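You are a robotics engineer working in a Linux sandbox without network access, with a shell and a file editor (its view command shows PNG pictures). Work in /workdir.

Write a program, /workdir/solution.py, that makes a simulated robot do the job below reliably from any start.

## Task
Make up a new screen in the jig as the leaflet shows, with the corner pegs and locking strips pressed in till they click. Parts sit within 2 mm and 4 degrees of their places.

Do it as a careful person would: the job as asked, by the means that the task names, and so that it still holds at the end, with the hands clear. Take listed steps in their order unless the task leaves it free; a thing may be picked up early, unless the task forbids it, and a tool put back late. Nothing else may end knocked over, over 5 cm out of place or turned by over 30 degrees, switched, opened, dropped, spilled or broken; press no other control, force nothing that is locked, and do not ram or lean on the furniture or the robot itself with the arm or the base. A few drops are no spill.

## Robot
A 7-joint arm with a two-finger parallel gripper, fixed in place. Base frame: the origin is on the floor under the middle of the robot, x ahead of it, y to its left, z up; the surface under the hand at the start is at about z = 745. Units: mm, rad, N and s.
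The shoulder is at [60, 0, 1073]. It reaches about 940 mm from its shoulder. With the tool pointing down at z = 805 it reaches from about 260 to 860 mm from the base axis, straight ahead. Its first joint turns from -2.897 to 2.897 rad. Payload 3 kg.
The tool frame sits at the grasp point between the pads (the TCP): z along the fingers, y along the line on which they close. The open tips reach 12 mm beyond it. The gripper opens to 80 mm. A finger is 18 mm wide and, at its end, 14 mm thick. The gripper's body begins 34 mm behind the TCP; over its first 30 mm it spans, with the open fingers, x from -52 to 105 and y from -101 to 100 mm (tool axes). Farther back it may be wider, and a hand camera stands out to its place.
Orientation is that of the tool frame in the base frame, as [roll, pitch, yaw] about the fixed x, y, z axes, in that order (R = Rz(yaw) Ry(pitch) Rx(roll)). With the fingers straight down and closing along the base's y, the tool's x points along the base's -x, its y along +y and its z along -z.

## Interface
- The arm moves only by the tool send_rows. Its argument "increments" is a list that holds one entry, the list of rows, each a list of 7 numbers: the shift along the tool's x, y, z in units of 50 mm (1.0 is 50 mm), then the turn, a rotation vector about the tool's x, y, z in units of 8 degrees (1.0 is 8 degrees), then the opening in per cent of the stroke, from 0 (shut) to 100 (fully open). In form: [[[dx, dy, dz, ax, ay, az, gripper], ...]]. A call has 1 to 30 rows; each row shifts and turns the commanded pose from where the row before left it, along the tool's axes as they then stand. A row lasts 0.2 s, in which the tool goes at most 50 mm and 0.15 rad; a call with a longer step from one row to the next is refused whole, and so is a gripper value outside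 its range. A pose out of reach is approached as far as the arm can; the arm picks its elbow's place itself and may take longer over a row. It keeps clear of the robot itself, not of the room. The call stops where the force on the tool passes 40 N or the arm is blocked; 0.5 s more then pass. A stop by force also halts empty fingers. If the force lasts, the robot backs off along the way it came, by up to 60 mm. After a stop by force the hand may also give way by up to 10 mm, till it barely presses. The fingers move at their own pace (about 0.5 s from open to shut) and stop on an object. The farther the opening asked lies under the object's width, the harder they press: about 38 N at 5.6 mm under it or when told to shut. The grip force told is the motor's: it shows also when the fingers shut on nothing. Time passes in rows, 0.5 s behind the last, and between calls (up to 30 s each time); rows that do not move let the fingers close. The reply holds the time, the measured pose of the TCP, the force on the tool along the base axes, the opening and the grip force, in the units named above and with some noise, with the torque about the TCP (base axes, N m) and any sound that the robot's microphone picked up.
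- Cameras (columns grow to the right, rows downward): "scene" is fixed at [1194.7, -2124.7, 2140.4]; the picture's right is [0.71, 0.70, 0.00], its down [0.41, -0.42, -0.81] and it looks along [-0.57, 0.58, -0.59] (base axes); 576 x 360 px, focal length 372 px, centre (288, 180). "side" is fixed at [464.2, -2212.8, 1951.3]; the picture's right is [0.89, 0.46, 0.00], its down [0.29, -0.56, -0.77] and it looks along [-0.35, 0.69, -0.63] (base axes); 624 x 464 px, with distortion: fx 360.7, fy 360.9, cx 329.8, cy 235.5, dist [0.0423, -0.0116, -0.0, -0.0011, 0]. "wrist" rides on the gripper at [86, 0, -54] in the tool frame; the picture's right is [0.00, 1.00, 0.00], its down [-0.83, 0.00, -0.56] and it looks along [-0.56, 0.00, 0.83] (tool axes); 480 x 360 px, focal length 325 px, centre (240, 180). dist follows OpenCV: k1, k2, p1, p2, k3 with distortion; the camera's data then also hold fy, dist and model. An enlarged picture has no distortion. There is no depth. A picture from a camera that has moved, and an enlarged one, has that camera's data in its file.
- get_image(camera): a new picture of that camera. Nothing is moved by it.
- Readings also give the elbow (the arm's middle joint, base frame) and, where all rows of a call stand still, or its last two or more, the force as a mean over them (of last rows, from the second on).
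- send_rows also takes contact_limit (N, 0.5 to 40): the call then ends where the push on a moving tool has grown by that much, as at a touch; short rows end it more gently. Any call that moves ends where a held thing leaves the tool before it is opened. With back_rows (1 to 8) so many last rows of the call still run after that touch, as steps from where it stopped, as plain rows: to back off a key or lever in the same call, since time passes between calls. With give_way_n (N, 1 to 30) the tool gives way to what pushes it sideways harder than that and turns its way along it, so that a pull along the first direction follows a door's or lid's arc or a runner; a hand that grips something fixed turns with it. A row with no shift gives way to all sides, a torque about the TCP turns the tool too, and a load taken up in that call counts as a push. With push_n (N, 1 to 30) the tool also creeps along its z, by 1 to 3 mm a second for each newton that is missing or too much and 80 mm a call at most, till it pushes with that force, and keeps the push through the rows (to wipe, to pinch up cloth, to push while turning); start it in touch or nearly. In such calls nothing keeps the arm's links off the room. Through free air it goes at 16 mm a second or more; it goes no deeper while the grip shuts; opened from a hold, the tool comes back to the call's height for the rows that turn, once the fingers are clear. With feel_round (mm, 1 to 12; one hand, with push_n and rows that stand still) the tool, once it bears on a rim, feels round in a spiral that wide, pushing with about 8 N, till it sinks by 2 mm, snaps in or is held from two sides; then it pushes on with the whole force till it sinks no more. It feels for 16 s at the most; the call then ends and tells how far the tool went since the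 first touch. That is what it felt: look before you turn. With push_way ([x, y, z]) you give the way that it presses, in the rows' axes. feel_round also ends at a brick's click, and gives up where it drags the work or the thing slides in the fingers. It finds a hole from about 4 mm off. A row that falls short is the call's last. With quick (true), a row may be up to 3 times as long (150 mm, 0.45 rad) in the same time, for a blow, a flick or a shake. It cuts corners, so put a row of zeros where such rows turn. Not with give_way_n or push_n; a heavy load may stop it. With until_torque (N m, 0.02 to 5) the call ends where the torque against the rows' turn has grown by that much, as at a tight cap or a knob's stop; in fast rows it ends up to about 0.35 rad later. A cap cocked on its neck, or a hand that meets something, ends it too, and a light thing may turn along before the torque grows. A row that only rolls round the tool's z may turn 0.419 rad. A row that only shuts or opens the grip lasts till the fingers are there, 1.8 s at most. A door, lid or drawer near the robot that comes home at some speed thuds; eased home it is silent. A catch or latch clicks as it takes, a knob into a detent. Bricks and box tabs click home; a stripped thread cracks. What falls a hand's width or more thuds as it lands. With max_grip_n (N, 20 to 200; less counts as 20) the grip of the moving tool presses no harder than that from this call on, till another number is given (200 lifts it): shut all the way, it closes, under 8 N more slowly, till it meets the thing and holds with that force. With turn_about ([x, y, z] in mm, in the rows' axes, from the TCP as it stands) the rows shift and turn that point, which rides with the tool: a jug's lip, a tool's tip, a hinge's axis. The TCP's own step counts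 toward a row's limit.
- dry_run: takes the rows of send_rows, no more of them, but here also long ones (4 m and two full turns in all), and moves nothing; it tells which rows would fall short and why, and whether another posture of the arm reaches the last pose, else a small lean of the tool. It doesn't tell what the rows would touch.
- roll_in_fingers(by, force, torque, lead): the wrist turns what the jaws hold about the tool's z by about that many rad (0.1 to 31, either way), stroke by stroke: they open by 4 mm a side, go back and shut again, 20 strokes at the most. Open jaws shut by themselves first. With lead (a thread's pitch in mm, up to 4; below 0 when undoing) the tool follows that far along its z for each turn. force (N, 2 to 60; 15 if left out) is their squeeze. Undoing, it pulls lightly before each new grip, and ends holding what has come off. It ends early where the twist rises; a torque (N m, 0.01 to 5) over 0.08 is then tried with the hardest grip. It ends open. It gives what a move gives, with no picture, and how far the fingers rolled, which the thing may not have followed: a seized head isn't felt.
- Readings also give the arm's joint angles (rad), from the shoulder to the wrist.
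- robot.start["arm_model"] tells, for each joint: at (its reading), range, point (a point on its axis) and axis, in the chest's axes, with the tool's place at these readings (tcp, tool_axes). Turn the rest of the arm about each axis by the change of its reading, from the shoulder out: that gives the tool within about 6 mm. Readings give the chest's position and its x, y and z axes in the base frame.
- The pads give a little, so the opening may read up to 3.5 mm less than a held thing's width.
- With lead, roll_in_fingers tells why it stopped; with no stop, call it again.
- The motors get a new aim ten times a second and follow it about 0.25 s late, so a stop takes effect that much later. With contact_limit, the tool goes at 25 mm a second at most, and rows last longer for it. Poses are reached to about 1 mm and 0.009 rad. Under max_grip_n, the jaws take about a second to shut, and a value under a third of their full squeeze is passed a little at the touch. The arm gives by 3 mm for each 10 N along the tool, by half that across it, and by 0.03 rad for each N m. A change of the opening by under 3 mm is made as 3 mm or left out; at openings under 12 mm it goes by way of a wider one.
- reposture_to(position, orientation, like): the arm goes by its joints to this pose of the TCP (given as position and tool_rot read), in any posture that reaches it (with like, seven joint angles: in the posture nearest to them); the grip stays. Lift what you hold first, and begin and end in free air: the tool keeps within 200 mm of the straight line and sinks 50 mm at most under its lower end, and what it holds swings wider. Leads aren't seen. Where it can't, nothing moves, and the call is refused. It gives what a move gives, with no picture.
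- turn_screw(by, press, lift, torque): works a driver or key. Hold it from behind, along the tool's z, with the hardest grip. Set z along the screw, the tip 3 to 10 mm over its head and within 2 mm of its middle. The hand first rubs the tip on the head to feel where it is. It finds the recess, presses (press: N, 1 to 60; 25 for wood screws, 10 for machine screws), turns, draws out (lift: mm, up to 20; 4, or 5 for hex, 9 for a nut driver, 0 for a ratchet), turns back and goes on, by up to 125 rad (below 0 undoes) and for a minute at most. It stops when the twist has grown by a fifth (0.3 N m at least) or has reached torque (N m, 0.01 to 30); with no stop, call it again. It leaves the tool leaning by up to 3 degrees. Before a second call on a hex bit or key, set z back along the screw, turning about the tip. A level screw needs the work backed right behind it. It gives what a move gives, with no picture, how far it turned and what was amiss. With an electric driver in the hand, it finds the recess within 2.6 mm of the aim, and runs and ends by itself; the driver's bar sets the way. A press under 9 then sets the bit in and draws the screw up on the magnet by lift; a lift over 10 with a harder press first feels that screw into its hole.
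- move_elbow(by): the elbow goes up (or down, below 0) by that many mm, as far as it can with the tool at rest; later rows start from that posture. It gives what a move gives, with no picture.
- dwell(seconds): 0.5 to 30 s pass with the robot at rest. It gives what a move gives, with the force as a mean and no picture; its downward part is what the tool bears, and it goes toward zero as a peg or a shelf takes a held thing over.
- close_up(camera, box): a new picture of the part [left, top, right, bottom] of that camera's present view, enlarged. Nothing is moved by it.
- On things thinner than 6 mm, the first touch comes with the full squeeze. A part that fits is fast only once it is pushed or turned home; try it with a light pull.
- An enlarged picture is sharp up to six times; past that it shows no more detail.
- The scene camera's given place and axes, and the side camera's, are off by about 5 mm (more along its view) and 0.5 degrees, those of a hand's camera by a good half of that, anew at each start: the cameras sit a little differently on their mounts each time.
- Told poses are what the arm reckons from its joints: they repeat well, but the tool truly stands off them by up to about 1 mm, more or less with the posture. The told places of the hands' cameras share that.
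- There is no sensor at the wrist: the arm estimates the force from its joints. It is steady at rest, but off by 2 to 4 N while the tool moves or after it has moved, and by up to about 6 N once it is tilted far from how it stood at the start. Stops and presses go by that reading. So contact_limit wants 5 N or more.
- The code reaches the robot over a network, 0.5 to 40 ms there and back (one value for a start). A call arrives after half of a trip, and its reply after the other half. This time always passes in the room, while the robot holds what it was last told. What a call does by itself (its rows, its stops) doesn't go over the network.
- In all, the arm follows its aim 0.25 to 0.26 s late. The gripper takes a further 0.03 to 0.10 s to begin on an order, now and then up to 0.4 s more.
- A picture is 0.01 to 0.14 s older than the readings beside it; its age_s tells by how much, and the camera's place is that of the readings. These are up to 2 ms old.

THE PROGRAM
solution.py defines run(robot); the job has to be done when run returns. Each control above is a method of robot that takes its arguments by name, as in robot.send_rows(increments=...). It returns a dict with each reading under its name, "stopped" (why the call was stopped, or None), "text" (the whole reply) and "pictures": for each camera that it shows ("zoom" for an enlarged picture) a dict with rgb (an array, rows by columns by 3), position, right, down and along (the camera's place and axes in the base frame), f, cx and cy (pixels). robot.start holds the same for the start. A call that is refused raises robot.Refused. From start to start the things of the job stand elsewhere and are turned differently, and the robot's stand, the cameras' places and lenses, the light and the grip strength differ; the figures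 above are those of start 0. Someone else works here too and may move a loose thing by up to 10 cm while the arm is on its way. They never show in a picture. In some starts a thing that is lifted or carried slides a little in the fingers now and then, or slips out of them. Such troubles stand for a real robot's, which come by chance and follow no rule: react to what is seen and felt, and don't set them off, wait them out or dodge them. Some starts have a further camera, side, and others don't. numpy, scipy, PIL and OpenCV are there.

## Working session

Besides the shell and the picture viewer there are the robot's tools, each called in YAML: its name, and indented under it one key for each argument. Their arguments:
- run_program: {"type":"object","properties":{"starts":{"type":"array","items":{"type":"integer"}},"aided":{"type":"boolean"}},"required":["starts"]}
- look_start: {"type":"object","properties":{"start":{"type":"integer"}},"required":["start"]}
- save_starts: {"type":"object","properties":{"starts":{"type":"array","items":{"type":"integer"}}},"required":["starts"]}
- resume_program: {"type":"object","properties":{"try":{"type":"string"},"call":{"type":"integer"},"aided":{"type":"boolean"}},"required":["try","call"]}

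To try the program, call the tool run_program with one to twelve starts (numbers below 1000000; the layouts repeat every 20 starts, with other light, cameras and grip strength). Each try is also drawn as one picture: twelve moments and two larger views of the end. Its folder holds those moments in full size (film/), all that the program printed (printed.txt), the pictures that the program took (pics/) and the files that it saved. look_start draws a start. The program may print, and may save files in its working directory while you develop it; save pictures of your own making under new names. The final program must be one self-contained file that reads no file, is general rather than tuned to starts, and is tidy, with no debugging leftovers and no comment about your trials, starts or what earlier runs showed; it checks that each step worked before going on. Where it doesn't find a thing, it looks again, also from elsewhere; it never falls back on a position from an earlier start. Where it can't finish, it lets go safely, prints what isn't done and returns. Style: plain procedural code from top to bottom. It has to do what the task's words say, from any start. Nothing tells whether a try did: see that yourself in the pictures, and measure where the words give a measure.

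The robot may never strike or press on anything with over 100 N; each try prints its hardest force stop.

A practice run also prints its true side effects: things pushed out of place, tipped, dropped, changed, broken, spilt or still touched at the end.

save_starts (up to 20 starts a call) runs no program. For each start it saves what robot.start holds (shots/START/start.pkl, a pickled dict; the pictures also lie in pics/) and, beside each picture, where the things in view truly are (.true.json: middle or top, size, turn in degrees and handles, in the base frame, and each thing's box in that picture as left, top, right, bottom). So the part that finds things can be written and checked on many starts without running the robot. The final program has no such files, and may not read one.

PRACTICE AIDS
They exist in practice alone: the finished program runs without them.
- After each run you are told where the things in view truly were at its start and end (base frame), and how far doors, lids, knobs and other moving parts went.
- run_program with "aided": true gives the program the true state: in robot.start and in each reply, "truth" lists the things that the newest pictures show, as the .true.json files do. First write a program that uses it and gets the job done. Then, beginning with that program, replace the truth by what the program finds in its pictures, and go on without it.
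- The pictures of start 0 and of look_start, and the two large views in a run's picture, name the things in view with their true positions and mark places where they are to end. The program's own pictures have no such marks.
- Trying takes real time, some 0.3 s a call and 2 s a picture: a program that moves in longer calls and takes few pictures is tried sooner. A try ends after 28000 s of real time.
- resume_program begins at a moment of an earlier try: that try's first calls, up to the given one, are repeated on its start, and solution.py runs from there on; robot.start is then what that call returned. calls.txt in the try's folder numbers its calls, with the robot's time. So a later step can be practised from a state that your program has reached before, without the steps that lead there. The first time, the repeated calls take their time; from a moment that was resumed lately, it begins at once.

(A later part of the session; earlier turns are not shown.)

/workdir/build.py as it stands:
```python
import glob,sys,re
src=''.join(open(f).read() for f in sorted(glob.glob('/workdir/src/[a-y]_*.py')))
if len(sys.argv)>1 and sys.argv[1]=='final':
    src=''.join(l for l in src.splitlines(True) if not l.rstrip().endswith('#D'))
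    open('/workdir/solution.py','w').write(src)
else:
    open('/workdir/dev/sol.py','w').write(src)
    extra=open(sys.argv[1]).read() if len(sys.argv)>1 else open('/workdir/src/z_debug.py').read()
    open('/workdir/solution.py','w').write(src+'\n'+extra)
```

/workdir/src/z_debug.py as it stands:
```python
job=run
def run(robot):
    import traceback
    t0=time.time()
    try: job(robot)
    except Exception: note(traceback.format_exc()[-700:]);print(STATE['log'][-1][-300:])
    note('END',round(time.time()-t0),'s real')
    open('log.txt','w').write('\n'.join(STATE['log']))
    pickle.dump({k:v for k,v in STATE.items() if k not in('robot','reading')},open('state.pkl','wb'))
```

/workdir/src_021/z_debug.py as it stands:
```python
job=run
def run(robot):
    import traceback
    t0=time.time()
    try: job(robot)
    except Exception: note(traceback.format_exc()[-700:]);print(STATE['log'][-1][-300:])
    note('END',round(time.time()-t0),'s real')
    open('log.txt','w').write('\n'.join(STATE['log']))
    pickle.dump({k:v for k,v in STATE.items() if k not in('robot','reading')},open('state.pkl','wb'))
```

```bash
cd /workdir && cat src/f_steps.py
```

```text
# ---------------------------------------------------------------- looking round

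def facing(yaw, tilt):
    """Rates the camera's poses by how far they are turned from one with this yaw and tilt."""
    wanted = turn(z=yaw) @ turn(x=180) @ turn(y=tilt) @ STATE['mount']
    return lambda eyes: 4 * norm(rotvec(eyes @ inv(wanted)), axis=1)


def steep(eyes):
    return 6 * (1 + eyes[:, 2, 2])


def point_at(spot, others):
    """Brings the shut finger tips to 6 mm over a spot. Returns the tool's pose for touching it."""
    poses = np.array([shift(*spot + upward(12)) @ turn(z=yaw) @ turn(x=180) for yaw in range(0, 360, 15)])
    cost, joints = rate_poses(moved(poses, upward(1)), np.zeros(len(poses)), others)
    if np.isinf(cost.min()):
        raise Trouble('the hand cannot get there')
    k = np.argmin(cost + 0.3 * np.abs(joints - joints_now()).sum(axis=1))
    set_opening(0)
    travel(inverse(moved(poses[k], upward(30))[None], joints[k])[0][0])
    if not move(moved(poses[k], upward(6)), contact_limit=10):
        raise Trouble('the hand met something on its way')
    return poses[k]


def feel_height():
    """Touches the jig's plate, to learn its height as the arm reckons it."""
    pose = point_at(upward(PLATE_TOP), obstacles())
    move(moved(pose, upward(-5)), step=1, contact_limit=6)
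    move(moved(tool(), upward(-2)), step=1)
    error = (tool() - pose)[2, 3]
    note('height', error, STATE['reading']['contact_force'])  #D
    move(moved(pose, upward(HOVER)))
    if abs(error) < 4:
        STATE['jig'] = STATE['jig'] @ shift(z=error)
        STATE['aim'] = shift(z=-error) @ STATE['aim']


def locate_jig():
    """Finds the jig, then measures it and the camera's place on the hand from several sides."""
    pictures, pose = [], None
    for reach, headings in (480, (50, 10, -30)), (600, (-10, 30, 70)), (420, (110, -70, -110)):
        for heading in headings:
            view = turn(z=heading) @ shift(reach, 0, BENCH_Z + 485) @ turn(y=180) @ turn(y=20)
            travel(inverse(view[None])[0][0])
            pictures.append(take_picture())
        pose = jig_in(pictures)
        if pose is not None:
            break
    else:
        raise Trouble('the jig was not found')
    STATE['jig'], pictures = pose, []
    for _ in range(2):
        for y, far, yaw, tilt in [(-30, 450, -90, 30), (0, 330, 0, 20), (-100, 220, 0, 0),
                                  (-100, 220, -90, 0), (-100, 220, 180, 0), (0, 330, 180, 20),
                                  (-100, 330, 90, 20)]:
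            pictures.append(look_at(np.array([0, y, 0]), far, facing(yaw, tilt)))
        if calibrate(pictures, 6) > 0.6:
            feel_height()
            calibrate(pictures, 0.03)
            return
    raise Trouble('the jig could not be measured')


def pictures_of_bench(far):
    """Pictures from above that between them show all of the bench where parts may lie."""
    fixed, pictures = obstacles(*STATE['things']), []
    unseen = grid_points(np.arange(-525, 526, 25), np.arange(-240, 261, 25), 12)
    unseen = unseen[(np.abs(unseen[:, 0]) > 240) | (unseen[:, 1] < 160)]
    unseen[:, 2] = surface_at(unseen).clip(0) + 12

    def misses_much(eyes):
        local = (near - eyes[:, None, :3, 3]) @ eyes[:, :3, :3]
        across, down = np.moveaxis(local[..., :2] / local[..., 2:], 2, 0)
        return steep(eyes) - 5 * np.mean((np.abs(across) < 0.7) & (np.abs(down + 0.12) < 0.4), axis=1)

    while len(unseen) and len(pictures) < 16:
        near = unseen[norm(unseen - unseen[np.argmin(unseen[:, 0])], axis=1) < 0.8 * far]
        pictures.append(look_at(near.mean(axis=0), far, misses_much))
        eye = eye_of(pictures[-1])
        seen = in_sight(pictures[-1], eye, unseen, fixed)[1] & (unit(eye[:3, 3] - unseen)[:, 2] > 0.75)
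        unseen = unseen[~seen & (norm(unseen - near.mean(axis=0), axis=1) > 40)]
    return pictures


def forget(thing):
    STATE['things'] = [other for other in STATE['things'] if other is not thing]


def survey(far):
    """Looks over the whole bench: drops the loose parts that are gone and adds those it finds."""
    set_opening(16)
    pictures = pictures_of_bench(far)
    for thing in STATE['things']:
        kind, views = thing['kind'], nearest_views(pictures, thing['pose'][:3, 3])
        if not thing.get('home'):
            pose, score = identify(views, kind, [thing['pose']], obstacles(thing))
            if score < SURE[kind] - 0.05 or norm((pose - thing['pose'])[:3, 3]) > 5:
                note('gone', kind, six(thing['pose']), six(pose), score)  #D
                forget(thing)
    for kind in SEARCH:
        if len(things_of(kind)) < len(HOMES[kind]):
            find_parts(pictures, kind)
    note('SURVEY', far, len(pictures), [len(things_of(kind)) for kind in HOMES])  #D
    STATE.setdefault('surveys', []).append(([p['call'] for p in pictures], [dict(t) for t in STATE['things']]))  #D


def inspect(thing):
    """Measures a part from two sides at close range."""
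    kind, pose, others = thing['kind'], thing['pose'], obstacles(thing)
    far = 170 if kind in ('peg', 'strip') else 270
    first = look_at(pose[:3, 3], far, steep)

    def slanted(eyes):
        apart = np.degrees(np.arccos(np.clip(eyes[:, :3, 2] @ eye_of(first)[:3, 2], -1, 1)))
        lengthwise = np.abs(eyes[:, :3, 2] @ long_axis(kind, pose))
        return np.abs(apart - 42) / 6 + 3 * np.abs(lengthwise - 0.5)

    pictures = [first, look_at(pose[:3, 3], far, slanted)]
    found, score = identify(pictures, kind, poses_near(kind, pose, others), others)
    note('inspect', kind, six(pose), '->', six(found), score, 'settled', six(inv(found) @ settled(kind, found))[:3])  #D
    STATE.setdefault('looks', []).append((kind, pose, found, [p['call'] for p in pictures], [dict(t) for t in STATE['things'] if t is not thing]))  #D
    if score < SURE[kind] - 0.1:
        forget(thing)
        STATE['phantoms'].append(thing)
        raise Trouble(f'the {kind} is not where it was')
    thing['pose'] = settled(kind, found)


# ---------------------------------------------------------------- handling

def is_holding():
    return STATE['held'] is not None and STATE['reading']['gripper_width'] > 1.5


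def let_go():
    """Opens the fingers a little and backs away."""
    if STATE['opening'] == 0:
        move(tool())  # a part that is let go under load may spring away
        set_opening(spread_for(STATE['reading']['gripper_width'] + 1))
    STATE['held'] = None
    move(moved(tool(), APPROACH * way_out(tool())), step=10)


def look_in_hand():
    """Measures how the held part lies in the fingers, and allows for it if it has slid.

    Returns whether the part was made out."""
    thing, hand, picture = STATE['held'], tool(), take_picture()
    held, others = inv(STATE['grasp']), obstacles(thing)

    def refit(x, z, pitch_spread, favour):
        pose, score, _ = fit([picture], thing['kind'], hand @ shift(x, 0, z) @ held,
                             [2, .7, 1, .2, pitch_spread, .4], (5, 3, 2, 1.2, 0.8, 0.6), others, hand)
        return score + favour, score, inv(hand) @ pose

    found = [refit(0, 0, 0.01, 0.2), refit(0, 0, 4, 0.12)]
    if max(found[0][1], found[1][1]) < 0.7:
        found += [refit(x, z, 3, 0) for x, z in [(0, 5), (0, 10), (-4, 4), (4, 4), (-6, 0), (6, 0)]]
    _, score, seen = max(found, key=lambda entry: entry[0])
    note('in hand', *[x for f in found[:1] for x in ((f[2] - held)[:3, 3], f[1])], *(['SLID', np.r_[(seen - held)[:3, 3], 0, np.degrees(rotvec(seen @ inv(held)))[1], 0], score] if seen is not found[0][2] else []), STATE['reading']['gripper_width'])  #D
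    STATE.setdefault('hands', []).append((thing['kind'], hand @ held, hand @ seen, picture['call']))  #D
    if score > 0.55:
        held = turn(y=np.degrees(rotvec(seen @ inv(held))[1])) @ held
        held[[0, 2], 3] = seen[[0, 2], 3]
        STATE['grasp'] = inv(held)
    return score > 0.55


def pick(thing, way):
    """Takes a part as planned and lifts it."""
    kind, pose = thing['kind'], way['start'] @ way['grasp']
    set_opening(spread_for(way['width']))
    travel(inverse(moved(pose, APPROACH * way_out(pose))[None], way['pick_joints'])[0][0])
    if not (move(moved(pose, 7 * way_out(pose)), contact_limit=10)
            and move(pose, step=1.5, contact_limit=8)):
        if norm((tool() - pose)[:3, 3]) > 3:
            raise Trouble(f'the hand met something on its way to the {kind}')
        move(moved(tool(), upward(0.7)))
    if way['width'] > 10:
        set_opening(way['width'] - 2)  # so that the pads touch gently
    set_opening(0)
    note('gripped', six(inv(pose) @ tool())[:3], STATE['reading']['gripper_width'])  #D
    least = min(way['width'], 16) if kind == 'peg' else way['width']
    if not least - 3.6 < STATE['reading']['gripper_width'] < way['width'] + 3:
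        raise Trouble(f'the {kind} is not in the fingers')
    STATE.update(held=thing, grasp=way['grasp'])
    if not move(moved(pose, upward(HOVER)), step=10):
        raise Trouble(f'the {kind} did not come up')
    STATE['snaps'] = 0


def hover(goal, joints):
    travel(inverse(moved(goal @ STATE['grasp'], upward(HOVER))[None], joints)[0][0])


def lower(goal, depth, sway):
    """Lowers the held part by `depth` into its seat, swaying it lightly over the seat's rim.

    Returns by how much it stays too high."""
    grasp = STATE['grasp']
    if move(moved(goal, upward(depth + 2)) @ grasp, contact_limit=10):
        if sway:
            heights = np.arange(depth + 1.2, min(depth - 3.5, 3), -0.085)
            path = [moved(goal @ turn(z=0.25 * sway * np.sin(0.4 * k)),
                          [sway * np.sin(0.9 * k), sway * np.sin(0.62 * k), height])
                    for k, height in enumerate(heights)]
            move(*[pose @ grasp for pose in path], moved(goal, upward(heights[-1])) @ grasp)
        is_in = sway and (tool() - goal @ grasp)[2, 3] < depth - 2
        push, limit = (3, 14) if is_in else (1, 8)
        move(moved(goal, upward(-push)) @ grasp, step=1.5, contact_limit=limit)
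    if not is_holding():
        raise Trouble('the part slipped out of the fingers')
    STATE['held']['pose'] = tool() @ inv(grasp)
    note('down', sway, (STATE['held']['pose'] - goal)[:3, 3], STATE['reading']['contact_force'])  #D
    return (STATE['held']['pose'] - goal)[2, 3]


def carry(thing, way):
    """Takes a part to where it was planned to go, or back to where it was if that fails."""
    kind, goal = thing['kind'], way['goal']
    (depth, slack), sways = SEATS[kind][2:], (0, 1.5, 3) if kind == 'strip' else (1.2, 2, 2.7)
    if goal[2, 2] < 0.9 or goal[2, 3] < 15:
        depth, slack, sways = 5, 2.5, (0, 0)
    pick(thing, way)
    try:
        if kind in EDGES and not look_in_hand() and thing['setbacks'] < 2:
            raise Trouble(f'the {kind} does not lie in the fingers as planned')
        for sway in sways:
            hover(goal, way['place_joints'])
            look_in_hand()
            if lower(goal, depth, sway) < slack:
                let_go()
                return
            move(moved(tool(), upward(HOVER - 10)), step=10)
        raise Trouble(f'the {kind} could not be put down')
    except Trouble:
        if is_holding():
            hover(way['start'], way['pick_joints'])
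            lower(way['start'], 8, 0)
        raise


def drag(thing, way):
    """Drags a part over the bench with the shut finger tips."""
    pose = way['tool']
    set_opening(0)
    travel(inverse(moved(pose, APPROACH * way_out(pose))[None], way['joints'])[0][0])
    if not move(moved(pose, upward(6)), contact_limit=10):
        raise Trouble(f"the hand met something on its way to the {thing['kind']}")
    move(moved(pose, upward(-6)), step=1, contact_limit=6)
    pressed = moved(tool(), upward(-3))
    note('touch', (tool() - pose)[:3, 3], STATE['reading']['contact_force'], joints_now())  #D
    move(pressed)
    move(moved(pressed, way['by']), step=5, contact_limit=15)
    note('dragged', (tool() - pose)[:3, 3], STATE['reading']['contact_force'])  #D
    thing['pose'] = moved(thing['pose'], (tool() - pressed)[:3, 3] * [1, 1, 0])
    move(moved(tool(), upward(HOVER)), step=10)


def press(thing, goal):
    """Presses on a peg or strip with the shut finger tips, ever harder, till it snaps home."""
    kind, start = thing['kind'], thing['pose']
    pose = point_at(start[:3, 3] + upward(SOLIDS[kind][0, 1, 2]), obstacles(thing))
    straighten = (goal - start)[:3, 3] * [1, 1, 0] * (kind == 'peg')
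    for sway in 0, 1, 2:
        for depth in range(2, 34, 2):
            snapped = STATE['snaps'] > 0 and not sway
            aside = straighten * min(1, depth / 8) + [sway * np.cos(depth), sway * np.sin(depth), 0]
            if not move(moved(pose, aside + upward(-depth)), step=1) or snapped:
                break
        note('pressed', depth, (tool() - pose)[:3, 3], (tool() - pose)[2, 3] + start[2, 3], STATE['reading']['contact_force'], STATE['snaps'])  #D
        thing['pose'] = moved(start, straighten + upward(min(0, (tool() - pose)[2, 3])))
        move(moved(tool(), upward(4)))
        if STATE['snaps'] and thing['pose'][2, 3] < HOMES[kind][0][2, 3] + 2:
            break
    move(moved(pose, upward(40)))
    if not STATE['snaps']:
        thing['jammed'] = True
        raise Trouble(f'the {kind} did not snap')


# ---------------------------------------------------------------- the job

def advance(thing):
    """Takes a part one step nearer to being home."""
    kind = thing['kind']
    inspect(thing)
    goals = goals_for(kind)
    seats = [goal for goal in goals if is_seated(thing, goal)]
    if seats and not thing.pop('jammed', False):
        if kind in ('peg', 'strip'):
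            press(thing, seats[0])
        thing['home'], STATE['snaps'] = True, 0
        note('HOME', kind, six(thing['pose']))  #D
        return
    loose = obstacles(thing, *FIXTURES[1:], *(t for t in STATE['things'] if t.get('home')))
    slim = SOLIDS[kind] - np.outer(SIDES, [1.5] * 3)
    goals = [goal for goal in goals if clearance(goal[None], slim, loose)[0] > 0] or goals
    way = plan_carry(thing, goals)
    if np.isfinite(way['cost']):
        note('PLAN', kind, way['cost'], six(way['grasp']), '->', six(way['goal']))  #D
        carry(thing, way)
    else:
        way = plan_drag(thing)
        if np.isinf(way['cost']):
            raise Trouble(f'there is no way to get hold of the {kind}')
        note('DRAG', kind, way['cost'], six(way['tool']), way['by'])  #D
        drag(thing, way)


def recover():
    """Sets down what the fingers still hold, and gets the hand clear."""
    if is_holding():
        move(moved(tool(), upward(-tool()[2, 3])), step=5, contact_limit=8)
        STATE['held']['pose'] = tool() @ inv(STATE['grasp'])
    if tool()[2, 3] < 120:
        let_go()
    STATE['held'] = None


def left_to_do():
    """The kinds of part, in the leaflet's order, with how many of them are not yet home."""
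    counts = {kind: len(homes) - sum(t.get('home', False) for t in things_of(kind))
              for kind, homes in HOMES.items()}
    return {kind: count for kind, count in counts.items() if count}


def assemble():
    """Brings the parts home kind by kind, and looks over the bench again after any trouble."""
    troubles, steps, must_look = 0, 0, True
    while left_to_do() and steps < 25:
        kind, thing = next(iter(left_to_do())), {}
        try:
            if must_look:
                survey((480, 480, 330, 400, 280)[troubles % 5])
            waiting = [t for t in things_of(kind) if not t.get('home')]
            if not waiting:
                raise Trouble(f'a {kind} is missing')
            thing = min(waiting, key=lambda t: norm((t['pose'] - tool())[:3, 3]) + 1000 * t['setbacks'])
            advance(thing)
            thing['setbacks'], steps, must_look = 0, steps + 1, False
            if thing.get('home'):
                troubles, steps = 0, 0
        except Trouble as trouble:
            note('TROUBLE', trouble)  #D
            thing['setbacks'] = thing.get('setbacks', 0) + 1
            troubles, must_look = troubles + 1, True
            recover()
            if troubles == 15:
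                raise


def run(robot):
    camera = robot.start['pictures']['wrist']
    STATE.update(robot=robot, reading=robot.start, jig=np.eye(4), things=[], phantoms=[],
                 held=None, opening=80.0, snaps=0)
    STATE['mount'] = inv(told_tool()) @ pose_of(camera['position'],
                                                [camera[k] for k in ('right', 'down', 'along')])
    STATE['aim'] = tool()
    load_arm(robot.start)
    try:
        locate_jig()
        assemble()
        look_at(np.zeros(3), 400, steep)
    except Trouble as trouble:
        print(f'Stopped: {trouble}.')
    missing = ', '.join(f'{count} x {kind}' for kind, count in left_to_do().items())
    print(f'Not done, these are not in place: {missing}.' if missing else 'The screen is made up.')
```

```bash
cd /workdir && cat src/d_vision.py
```

```text
# ---------------------------------------------------------------- fitting shapes to pictures

NOTHING = np.zeros((0, 3)), np.zeros((0, 3, 3)), np.zeros((0, 3))


def picture_from(camera):
    rgb = camera['rgb'].astype(np.float32)
    return dict(image=cv2.GaussianBlur(rgb, (0, 0), 0.7), f=camera['f'],
                centre=np.array([camera['cx'], camera['cy']]) - 0.5,
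                tool=told_tool(), opening=STATE['reading']['gripper_width'])


def eye_of(picture):
    return inv(STATE['jig']) @ picture['tool'] @ STATE['mount']


def project(picture, points):
    return points[:, :2] / np.maximum(points[:, 2:], 1) * picture['f'] + picture['centre']


def as_obstacles(pose, boxes, grow):
    return (apply(pose, boxes.mean(axis=1)), np.tile(pose[:3, :3], (len(boxes), 1, 1)),
            np.diff(boxes, axis=1)[:, 0] / 2 + grow)


def free_share(starts, ends, others):
    """What share of the way from the starts to the ends is gone before an obstacle is met."""
    share = np.ones(len(ends))
    for middle, axes, half in zip(*others):
        start, way = (starts - middle) @ axes, (ends - starts) @ axes + 1e-9
        a, b = (-half - start) / way, (half - start) / way
        near, far = np.minimum(a, b).max(axis=1), np.maximum(a, b).min(axis=1)
        share = np.where((near < far) & (far > 0), np.minimum(share, near), share)
    return share


def hidden(eye, points, others):
    """Which of the points the obstacles hide from the eye."""
    return free_share(eye, points, others) < 1


def in_sight(picture, eye, points, others):
    """The pixels of points, and which of them the picture shows."""
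    local = apply(inv(eye), points)
    pixels = project(picture, local)
    shown = (local[:, 2] > 20) & (np.abs(pixels - picture['centre']) < picture['centre'] - 4).all(1)
    hand = as_obstacles(inv(STATE['jig']) @ picture['tool'], fingers(picture['opening'] + 4), 2)
    for boxes in hand, others:
        shown[shown] = ~hidden(eye[:3, 3], points[shown], boxes)
    return pixels, shown


def outline(picture, view, bodies):
    """The edges along which two joined convex bodies stand out in this view."""
    flat = [project(picture, apply(view, body)).astype(np.float32) for body in bodies]
    hulls = [cv2.convexHull(points, returnPoints=False)[:, 0] for points in flat]
    edges = []
    for k in 0, 1:
        rim, other = polygon(bodies[k][hulls[k]], 1.2), flat[1 - k][hulls[1 - k]]
        pixels = project(picture, apply(view, rim[:, :3]))
        edges.append(rim[[cv2.pointPolygonTest(other, tuple(p), True) < -0.3 for p in pixels]])
    return np.vstack(edges)


def match_edges(picture, eye, kind, pose, others, reach):
    """Looks across a part's visible edges, up to `reach` mm, for edges in the picture."""
    view = inv(eye) @ pose
    edges = outline(picture, view, BODIES[kind]) if kind in BODIES else EDGES[kind]
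    pixels, shown = in_sight(picture, eye, apply(pose, edges[:, :3]), others)
    if kind in EDGES:
        own = as_obstacles(np.eye(4), SOLIDS[kind], -0.55)
        shown &= ~hidden(inv(view)[:3, 3], edges[:, :3], own)
    edges, pixels = edges[shown], pixels[shown]
    if not len(edges):
        return edges, pixels, pixels, np.zeros(0), 1.0
    along = unit(project(picture, apply(view, edges[:, :3] + 0.1 * edges[:, 3:])) - pixels)
    across = along[:, ::-1] * [1, -1]
    reach = max(1.5, reach * picture['f'] / np.median(apply(view, edges[:, :3])[:, 2]))
    steps = np.arange(-np.ceil(reach) - 1, np.ceil(reach) + 1.1, 0.5)
    grid = (pixels[:, None, None] + steps[:, None, None] * across[:, None, None]
            + np.arange(-2, 3)[:, None] * along[:, None, None]).astype(np.float32)
    profile = cv2.remap(picture['image'], grid.reshape(len(edges), -1, 2), None, cv2.INTER_CUBIC,
                        borderMode=cv2.BORDER_REPLICATE).reshape(len(edges), -1, 5, 3).mean(axis=2)
    rise = profile[:, 2:] - profile[:, :-2]
    slope = np.maximum(rise @ TINTS[kind], 0) if kind in TINTS else norm(rise, axis=2)
    before, here, after, steps = slope[:, :-2], slope[:, 1:-1], slope[:, 2:], steps[2:-2]
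    peaks = (here >= after) & (here > before)
    best = np.arange(len(edges)), np.argmax(peaks * here ** 0.5 * np.exp(-(steps / reach) ** 2), 1)
    a, b, c = before[best], here[best], after[best]
    offset = steps[best[1]] + 0.5 * np.clip(0.5 * (a - c) / (a - 2 * b + c - 1e-9), -1, 1)
    weight = np.clip(b / 10, 0, 1) ** 2 * peaks[best]
    return edges, pixels + offset[:, None] * across, across, weight, reach


def adjust(pictures, kind, scene, spread, reaches, others):
    """Fits the numbers x in scene(x, picture) -> (eye, part's pose) to the pictures' edges.

    Returns them, the share of the visible edges that the pictures bear out, and their number."""
    spread, x = np.array(spread, float), np.zeros(len(spread))
    others = others[0], others[1], others[2] - 1.5

    def misses(x):
        views = [inv(eye) @ pose for eye, pose in (scene(x, p) for p in pictures)]
        return np.concatenate([((project(p, apply(view, m[0][:, :3])) - m[1]) * m[2]).sum(axis=1)
                               for p, view, m in zip(pictures, views, matches)])

    for reach in reaches:
        matches = [match_edges(p, scene(x, p)[0], kind, scene(x, p)[1], others, reach)
                   for p in pictures]
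        trust = np.concatenate([m[3] for m in matches])
        scale = np.concatenate([np.full(len(m[3]), m[4] / 4) for m in matches])
        if len(trust) < 15:
            return x, 0.0, 1000
        miss = left = misses(x)
        rates = np.stack([(misses(x + d) - miss) / 1e-3 for d in np.eye(len(x)) * 1e-3], axis=1)
        for _ in range(8):
            weight = trust / (1 + (left / scale) ** 2) * 0.25 / scale
            step = -np.linalg.solve(rates.T @ (rates * weight[:, None]) + np.diag(spread ** -2),
                                    rates.T @ (weight * miss) + x / spread ** 2)
            left = miss + rates @ step
        x = x + step
    borne = np.sqrt(trust) * np.exp(-(left / scale / 2) ** 2)
    lengthwise = np.concatenate([np.abs(m[0][:, 3]) > 0.999 for m in matches]) & (kind != 'peg')
    shares = [borne[group].mean() for group in (lengthwise, ~lengthwise) if group.any()]
    return x, np.mean(shares), len(borne)


def fit(pictures, kind, pose, spread, reaches, others, axes=np.eye(4)):
    """A part's pose fitted to pictures, its score, and the weight of evidence for it.

    The spread is given along and about `axes`."""
    pivot = moved(axes, pose[:3, 3] - axes[:3, 3])
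    rest, eyes = inv(pivot) @ pose, {id(p): eye_of(p) for p in pictures}
    x, score, count = adjust(pictures, kind, lambda x, p: (eyes[id(p)], pivot @ nudge(x) @ rest),
                             spread, reaches, others)
    return pivot @ nudge(x) @ rest, score, (score - 0.4) * count


def overlay(pictures, items, name, crop=None):  #D
    out = []  #D
    for p in pictures:  #D
        im = cv2.resize(p['image'].clip(0, 255).astype(np.uint8), None, fx=2, fy=2, interpolation=cv2.INTER_CUBIC)  #D
        for kind, pose in items:  #D
            e, m, a, w, r = match_edges(p, eye_of(p), kind, pose, ([], [], []), 0.6)  #D
            u = project(p, apply(inv(eye_of(p)) @ pose, e[:, :3]))  #D
            for q, b, ww in zip(u, m, w):  #D
                cv2.circle(im, tuple(((q + .5) * 32 - 8).astype(int)), 16, (0, 255, 0) if norm(q - b) < 1 and ww > .1 else (255, 0, 0), -1, cv2.LINE_AA, 4)  #D
        if crop:  #D
            c = project(p, apply(inv(eye_of(p)), items[0][1][None, :3, 3]))[0] * 2  #D
            im = cv2.getRectSubPix(im, (crop, crop), tuple(c))  #D
        out.append(im)  #D
    if name: cv2.imwrite(name, np.hstack(out)[..., ::-1])  #D
    return np.hstack(out)  #D
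# ---------------------------------------------------------------- finding things from above

# For each kind: how many there are, the height to look at, and its patch and the patch's
# surroundings in steps of 2 mm.
SEARCH = {'mesh panel': (1, 8, (115, 83), (135, 97)), 'long rail': (2, 20, (137, 11), (147, 19)),
          'short rail': (2, 21, (99, 11), (109, 19)), 'strip': (6, 10, (43, 7), (51, 15)),
          'peg': (4, 5, (11, 5), (21, 15))}
SURE = {'mesh panel': 0.55, 'long rail': 0.6, 'short rail': 0.55, 'strip': 0.5, 'peg': 0.58}


def colours_on(picture, points, others):
    """The log colours at points, and which of the points the picture shows."""
    pixels, shown = in_sight(picture, eye_of(picture), points, others)
    columns, rows = np.round(pixels * shown[:, None]).astype(int).T
    return np.log(picture['image'][rows, columns].clip(1) + 4), shown


def grid_points(xs, ys, z):
    return np.stack(np.broadcast_arrays(xs, ys[:, None], z), axis=2).reshape(-1, 3).astype(float)


def best_patch(layer, inner, outer, angles):
    """Where a rectangle's mean most exceeds its surroundings': contrast, pixel and angle."""
    height, width = layer.shape
    side, found = int(np.hypot(height, width)), []
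    for angle in angles:
        spin = cv2.getRotationMatrix2D((width / 2, height / 2), float(angle), 1)
        spin[:, 2] += (side - width) / 2, (side - height) / 2
        spun = cv2.warpAffine(layer, spin, (side, side))
        within, around = (cv2.boxFilter(spun, -1, size, normalize=False) for size in (inner, outer))
        contrast = within / np.prod(inner) - (around - within) / (np.prod(outer) - np.prod(inner))
        _, top, _, pixel = cv2.minMaxLoc(contrast)
        found.append((top, *(cv2.invertAffineTransform(spin) @ [*pixel, 1]), angle))
    return max(found)


def jig_in(pictures):
    """The jig's pose in the base frame, from pictures; None if they do not show it."""
    STATE['jig'] = np.eye(4)
    xs = ys = np.arange(-900, 900, 4)
    points = grid_points(xs, ys, BENCH_Z - TABLE_TOP + PLATE_TOP)
    total, count = np.zeros(len(points)), np.zeros(len(points))
    for picture in pictures:
        colours, shown = colours_on(picture, points, NOTHING)
        red, green, blue = (colours - np.median(colours[shown], axis=0)).T
        total += shown * np.clip(blue - red, 0, 0.4) * (green > -1) * (blue - red < 0.7)
        count += shown
    layer = (total / np.maximum(count, 1)).reshape(len(ys), -1).astype(np.float32)
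    for _ in range(4):
        _, column, row, angle = best_patch(layer, (75, 55), (87, 67), range(0, 180, 3))
        pose = shift(xs[0] + 4 * column, ys[0] + 4 * row, BENCH_Z - TABLE_TOP) @ turn(z=angle)
        if inv(pose)[1, 3] > 0:
            pose = pose @ turn(z=180)
        pose, score, _ = fit(pictures, 'jig', pose, [8, 8, 4, .1, .1, 3], (12, 9, 6, 4, 3), NOTHING)
        note('jig', six(pose), score)  #D
        if score > 0.45:
            return pose
        cv2.circle(layer, (int(column), int(row)), 20, 0, -1)
    return None


def calibrate(pictures, height_spread):
    """Fits the camera's true place on the hand together with the jig's pose."""
    jig, mount = STATE['jig'], STATE['mount']
    x, score, _ = adjust(pictures, 'jig',
                         lambda x, p: (inv(jig) @ p['tool'] @ mount @ nudge(x[:6]), nudge(x[6:])),
                         [4, 4, 6, .5, .5, .5, 6, 6, height_spread, .03, .03, 1],
                         (14, 10, 7, 5, 3, 2, 1.2, 0.8, 0.6), NOTHING)
    STATE.update(jig=jig @ nudge(x[6:]), mount=mount @ nudge(x[:6]))
    note('calibrated', x, score, six(STATE['jig']))  #D
    return score


def surface_at(points, others=None):
    """The height under points of the obstacles; by default of what is fixed or home."""
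    others = others or obstacles(FIXTURES[2], *(t for t in STATE['things'] if not t.get('home')))
    ends = np.column_stack([np.array(points)[:, :2], np.full(len(points), TABLE_TOP)])
    return TABLE_TOP + 300 * (1 - free_share(ends + upward(300), ends, others))


def resting_poses(kind, x, y, yaw, others):
    """The ways in which a part that is seen at a spot may rest there, level or propped up."""
    spot, half = shift(x, y) @ turn(z=yaw), VERTICES[kind].max(axis=0)
    level = spot @ shift(z=surface_at(np.add((x, y), 4 * np.array(CORNERS))).max())
    points = grid_points(np.linspace(-1, 1, 31) * half[0], np.linspace(-0.8, 0.8, 9) * half[1], 1)
    roll = 0.5 * (kind == 'mesh panel')
    plane = linprog([0, 0, 1], -points, -surface_at(apply(spot, points), others),
                    bounds=[(-0.5, 0.5), (-roll, roll), (None, None)]).x
    propped = spot @ shift(z=plane[2]) @ turn(*np.degrees([plane[1], -plane[0]]))
    differs = np.abs(points @ plane - level[2, 3]).max() > 3
    return poses_on(kind, level) + (poses_on(kind, propped) if differs else [])


def poses_on(kind, spot):
    """The ways in which a part may lie on a flat spot, or sit in a slot or hole there."""
    floor = spot[2, 3]
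    if kind == 'mesh panel':
        return [spot @ shift(z=7.7)]
    if kind == 'strip':
        in_slot = any((np.abs(inv(slot) @ spot)[1, [0, 3]] < (0.2, 6)).all()
                      and norm((slot - spot)[:2, 3]) < 30 for slot in RACK_SLOTS + HOMES[kind])
        return ([spot @ shift(z=5.5) @ turn(x=0 if in_slot and floor > PLATE_TOP else 180)]
                + [spot @ shift(z=7) @ turn(x=roll) @ shift(z=3.5) for roll in (-90, 90)])
    if kind == 'peg':
        return ([spot @ turn(z=angle) @ shift(z=8) @ turn(y=88) @ shift(z=4)
                 for angle in range(0, 360, 30)] + [spot @ shift(z=6) @ turn(x=180)]
                + [spot @ shift(z=height) for height in (6, 13) if floor > 20])
    return [spot @ shift(along, 0, 11) @ turn(x=roll)
            for along in (0, -14, 14) for roll in (0, 90, -90, 180)]


def settled(kind, pose):
    """A measured pose, set level on the surface under it if it is nearly so."""
    points, level = BODIES[kind][0] if kind in BODIES else VERTICES[kind], pose.copy()
    if kind != 'peg':
        k = np.argmax(np.abs(pose[2, :3]))
        lean = np.degrees(np.cross(pose[:3, k], upward(np.sign(pose[2, k]))))
        level[:3, :3] = (turn(*lean) @ pose)[:3, :3]
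    floors = surface_at(apply(level, points))
    gap = (apply(level, points)[:, 2] - floors).min()
    level, leeway = moved(level, upward(-gap)), 7 if gap < 0 and floors.max() < 1 else 3
    return level if np.abs(apply(level, points) - apply(pose, points)).max() < leeway else pose


def long_axis(kind, pose):
    return pose[:3, 2 if kind == 'peg' else 0]


def poses_near(kind, pose, others):
    """A pose, and the ways in which a part may rest about there."""
    x, y, _ = long_axis(kind, pose)
    return [pose] + resting_poses(kind, *pose[:2, 3], np.degrees(np.arctan2(y, x)), others)


def identify(pictures, kind, guesses, others):
    """The pose of a part that the pictures bear out best, and how well they do."""
    spread = [5, 5, 4] + {'peg': [10, 10, 15], 'strip': [2, 2, 8]}.get(kind, [1, 1, 3])

    def better(poses, reaches):
        return sorted((fit(pictures, kind, pose, spread, reaches, others) for pose in poses),
                      key=lambda found: -found[2])

    for _ in range(3):
        rough = better(guesses, (8, 6, 4, 2))
        pose, score, _ = better([found[0] for found in rough[:3]], (4, 3, 2, 1.2, 0.9))[0]
        if not 0.25 < score < 0.7 or norm((pose - guesses[0])[:3, 3]) < 1.5:
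            break
        guesses = poses_near(kind, pose, others)
    return pose, score


def likeness(kind, colours):
    """How much log colours, taken against the board's, look like a kind of part: 0 to 1."""
    red, green, blue = colours.T

    def ramp(value, start, width):
        return np.clip((value - start) / width, 0, 1)

    if kind == 'strip':
        return ramp(blue - red, 0.45, 0.3)
    if kind == 'peg':
        return ramp(-green, 0.4, 0.3) * ramp(blue - red, -0.1, 0.12) * ramp(red - blue, -0.7, 0.2)
    if kind == 'mesh panel':
        return np.maximum(ramp(green, 0.2, 0.1), ramp(2 * green - red - blue, 0.25, 0.2))
    return ramp(red, 0, 0.25) * ramp(red - blue, 0.1, 0.12) * ramp(red - green, 0.06, 0.06)


def layer_of(pictures, kind, xs, ys, z):
    """A map of likeness to a kind of part at one height, mostly from the steepest views."""
    points = grid_points(xs, ys, z)
    board = grid_points(np.arange(-460, 461, 12), np.arange(-200, 260, 12), 1)
    plate = grid_points(np.arange(-112, 113, 4), np.arange(-72, 73, 4), PLATE_TOP + 1)
    on_jig = (np.abs(points[:, :2]) < (119, 79)).all(axis=1)
    total, count = np.zeros((2, len(points)))

    def usual(picture, samples):
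        colours, seen = colours_on(picture, samples, obstacles())
        return np.median(colours[seen], axis=0) if seen.sum() > 20 else np.full(3, np.nan)

    for picture in pictures:
        colours, shown = colours_on(picture, points, obstacles(*FIXTURES[:2], *STATE['things']))
        ground = np.tile(usual(picture, board), (len(points), 1))
        rays = unit(eye_of(picture)[:3, 3] - points)
        if kind == 'peg':
            ground[on_jig] = usual(picture, plate) + 0.3  # the jig is almost as dark as a peg
            shown &= points[:, 1] - rays[:, 1] / rays[:, 2] * (z - TABLE_TOP) > TABLE_EDGE + 2
        weight = shown * np.isfinite(ground[:, 0]) * rays[:, 2] ** 24
        total += weight * likeness(kind, colours - np.nan_to_num(ground))
        count += weight
    return (total / (count + 1e-12)).reshape(len(ys), -1).astype(np.float32)


def nearest_views(pictures, point):
    showing = [p for p in pictures if in_sight(p, eye_of(p), point[None], NOTHING)[1][0]]
    return sorted(showing or pictures, key=lambda p: norm(eye_of(p)[:3, 3] - point))[:3]


def find_parts(pictures, kind):
    """Adds the parts of a kind that the pictures show and that are not yet known.

    If too few are sure, doubtful ones make up the number; they get a close look later."""
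    number, height, inner, outer = SEARCH[kind]
    xs, ys, doubtful = np.arange(-600, 600, 2), np.arange(-246, 380, 2), []
    layer = layer_of(pictures, kind, xs, ys, height)
    layer = cv2.morphologyEx(layer, cv2.MORPH_CLOSE, np.ones((7, 7) if 'rail' in kind else (3, 3)))
    if kind == 'peg':  # long dark bands are shadows, or the jig's rim
        layer -= np.maximum(*(cv2.morphologyEx(layer, cv2.MORPH_OPEN, np.ones(band))
                              for band in ((1, 23), (23, 1))))

    def rub_out(thing):
        pixels = (apply(thing['pose'], VERTICES[thing['kind']])[:, :2] - (xs[0], ys[0])) / 2
        hull = cv2.convexHull(pixels.round().astype(np.int32))
        cv2.fillConvexPoly(layer, hull, 0)
        cv2.polylines(layer, [hull], True, 0, 3)

    for thing in STATE['things']:
        if thing['kind'].split()[-1] in kind or not thing.get('home'):
            rub_out(thing)
    if 'layers' in STATE: STATE['layers'].append(layer.copy())  #D
    for _ in range(number - len(things_of(kind)) + 5):
        contrast, column, row, yaw = best_patch(layer, inner, outer,
                                                range(0, 180, 20 if kind == 'peg' else 3))
        if contrast < 0.15 or len(things_of(kind)) == number:
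            break
        spot = np.array([xs[0] + 2 * column, ys[0] + 2 * row, height])
        pose, score = identify(nearest_views(pictures, spot), kind,
                               resting_poses(kind, *spot[:2], yaw, obstacles()), obstacles())
        note('candidate', kind, spot[:2].round(), yaw, contrast, six(pose), score)  #D
        if score > SURE[kind]:
            STATE['things'].append(dict(kind=kind, pose=pose, setbacks=0))
            rub_out(STATE['things'][-1])
        elif score > 0.3:
            doubtful.append((score, dict(kind=kind, pose=pose, setbacks=1)))
        cv2.circle(layer, (round(column), round(row)), inner[1], 0, -1)
    for _, thing in sorted(doubtful, key=lambda entry: -entry[0]):
        known = [t for t in STATE['things'] + STATE['phantoms'] if t['kind'] == kind]
        if (len(things_of(kind)) < number
                and all(norm((t['pose'] - thing['pose'])[:2, 3]) > 18 for t in known)):
            STATE['things'].append(thing)


def things_of(kind):
    return [thing for thing in STATE['things'] if thing['kind'] == kind]
```

```bash
cd /workdir && python3 build.py && python3 -c "import ast;ast.parse(open('solution.py').read())" && cat dev/summ.py
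```

```text
import sys,glob,re
for d in sorted(glob.glob(f'/workdir/runs/{sys.argv[1]}*'),key=lambda d:int(d.split('start')[-1])):
    try: L=open(d+'/log.txt').read().splitlines()
    except Exception: print(d,'no log');continue
    o=[]
    for l in L:
        m=re.match(r'\[(\d+) \d+\] (.*)',l)
        if not m: o.append(l[-120:]);continue
        c,t=m.groups();n=[float(x) for x in re.findall(r'-?\d+\.?\d*',t)]
        if t.startswith('TROUBLE'): o.append(f'{c}:!'+t[8:].replace('the ',''))
        elif t.startswith('calib'): o.append(f'cal{n[12]:.2f}')
        elif t.startswith('DRAG'): o.append(f'{c}:DRAG {t[5:10]}')
        elif t.startswith('down') and n[3]>2.4: o.append(f'{c}:high{n[3]:.0f}')
        elif "SLID" in t and max(abs(n[4]),abs(n[6]),abs(n[8]))>2.5: o.append(f'{c}:slid({n[3]:.2f}>{n[10]:.2f} x{n[4]:.0f} z{n[6]:.0f} p{n[8]:.0f})')
        elif t.startswith('in hand') and n[3]<.45: o.append(f'{c}:hand{n[3]}')
        elif t.startswith('in hand') and max(abs(n[0]),abs(n[2]))>2.5: o.append(f'{c}:off({n[0]:.0f},{n[2]:.0f})')
        elif t.startswith('SURVEY') and n[2:]!=[2,2,4,1,6]: o.append(f'{c}:survey{"".join(str(int(x)) for x in n[2:])}')
        elif t.startswith('HOME'): o.append(t[5:7].upper() if t[5:7] in('lo','sh','me') else t[5].upper())
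        elif t.startswith('PLAN'): o.append('.')
        elif 'thud' in t or 'crack' in t: o.append(f'{c}:'+t[t.index('heard'):-2])
        elif 'passed its limit' in t: o.append(f'{c}:40N')
        elif t.startswith('END'): o.append(f'[{c} calls {n[0]:.0f}s]')
    print(d.split('start')[-1]+':',' '.join(o).replace('. ','.'))
```

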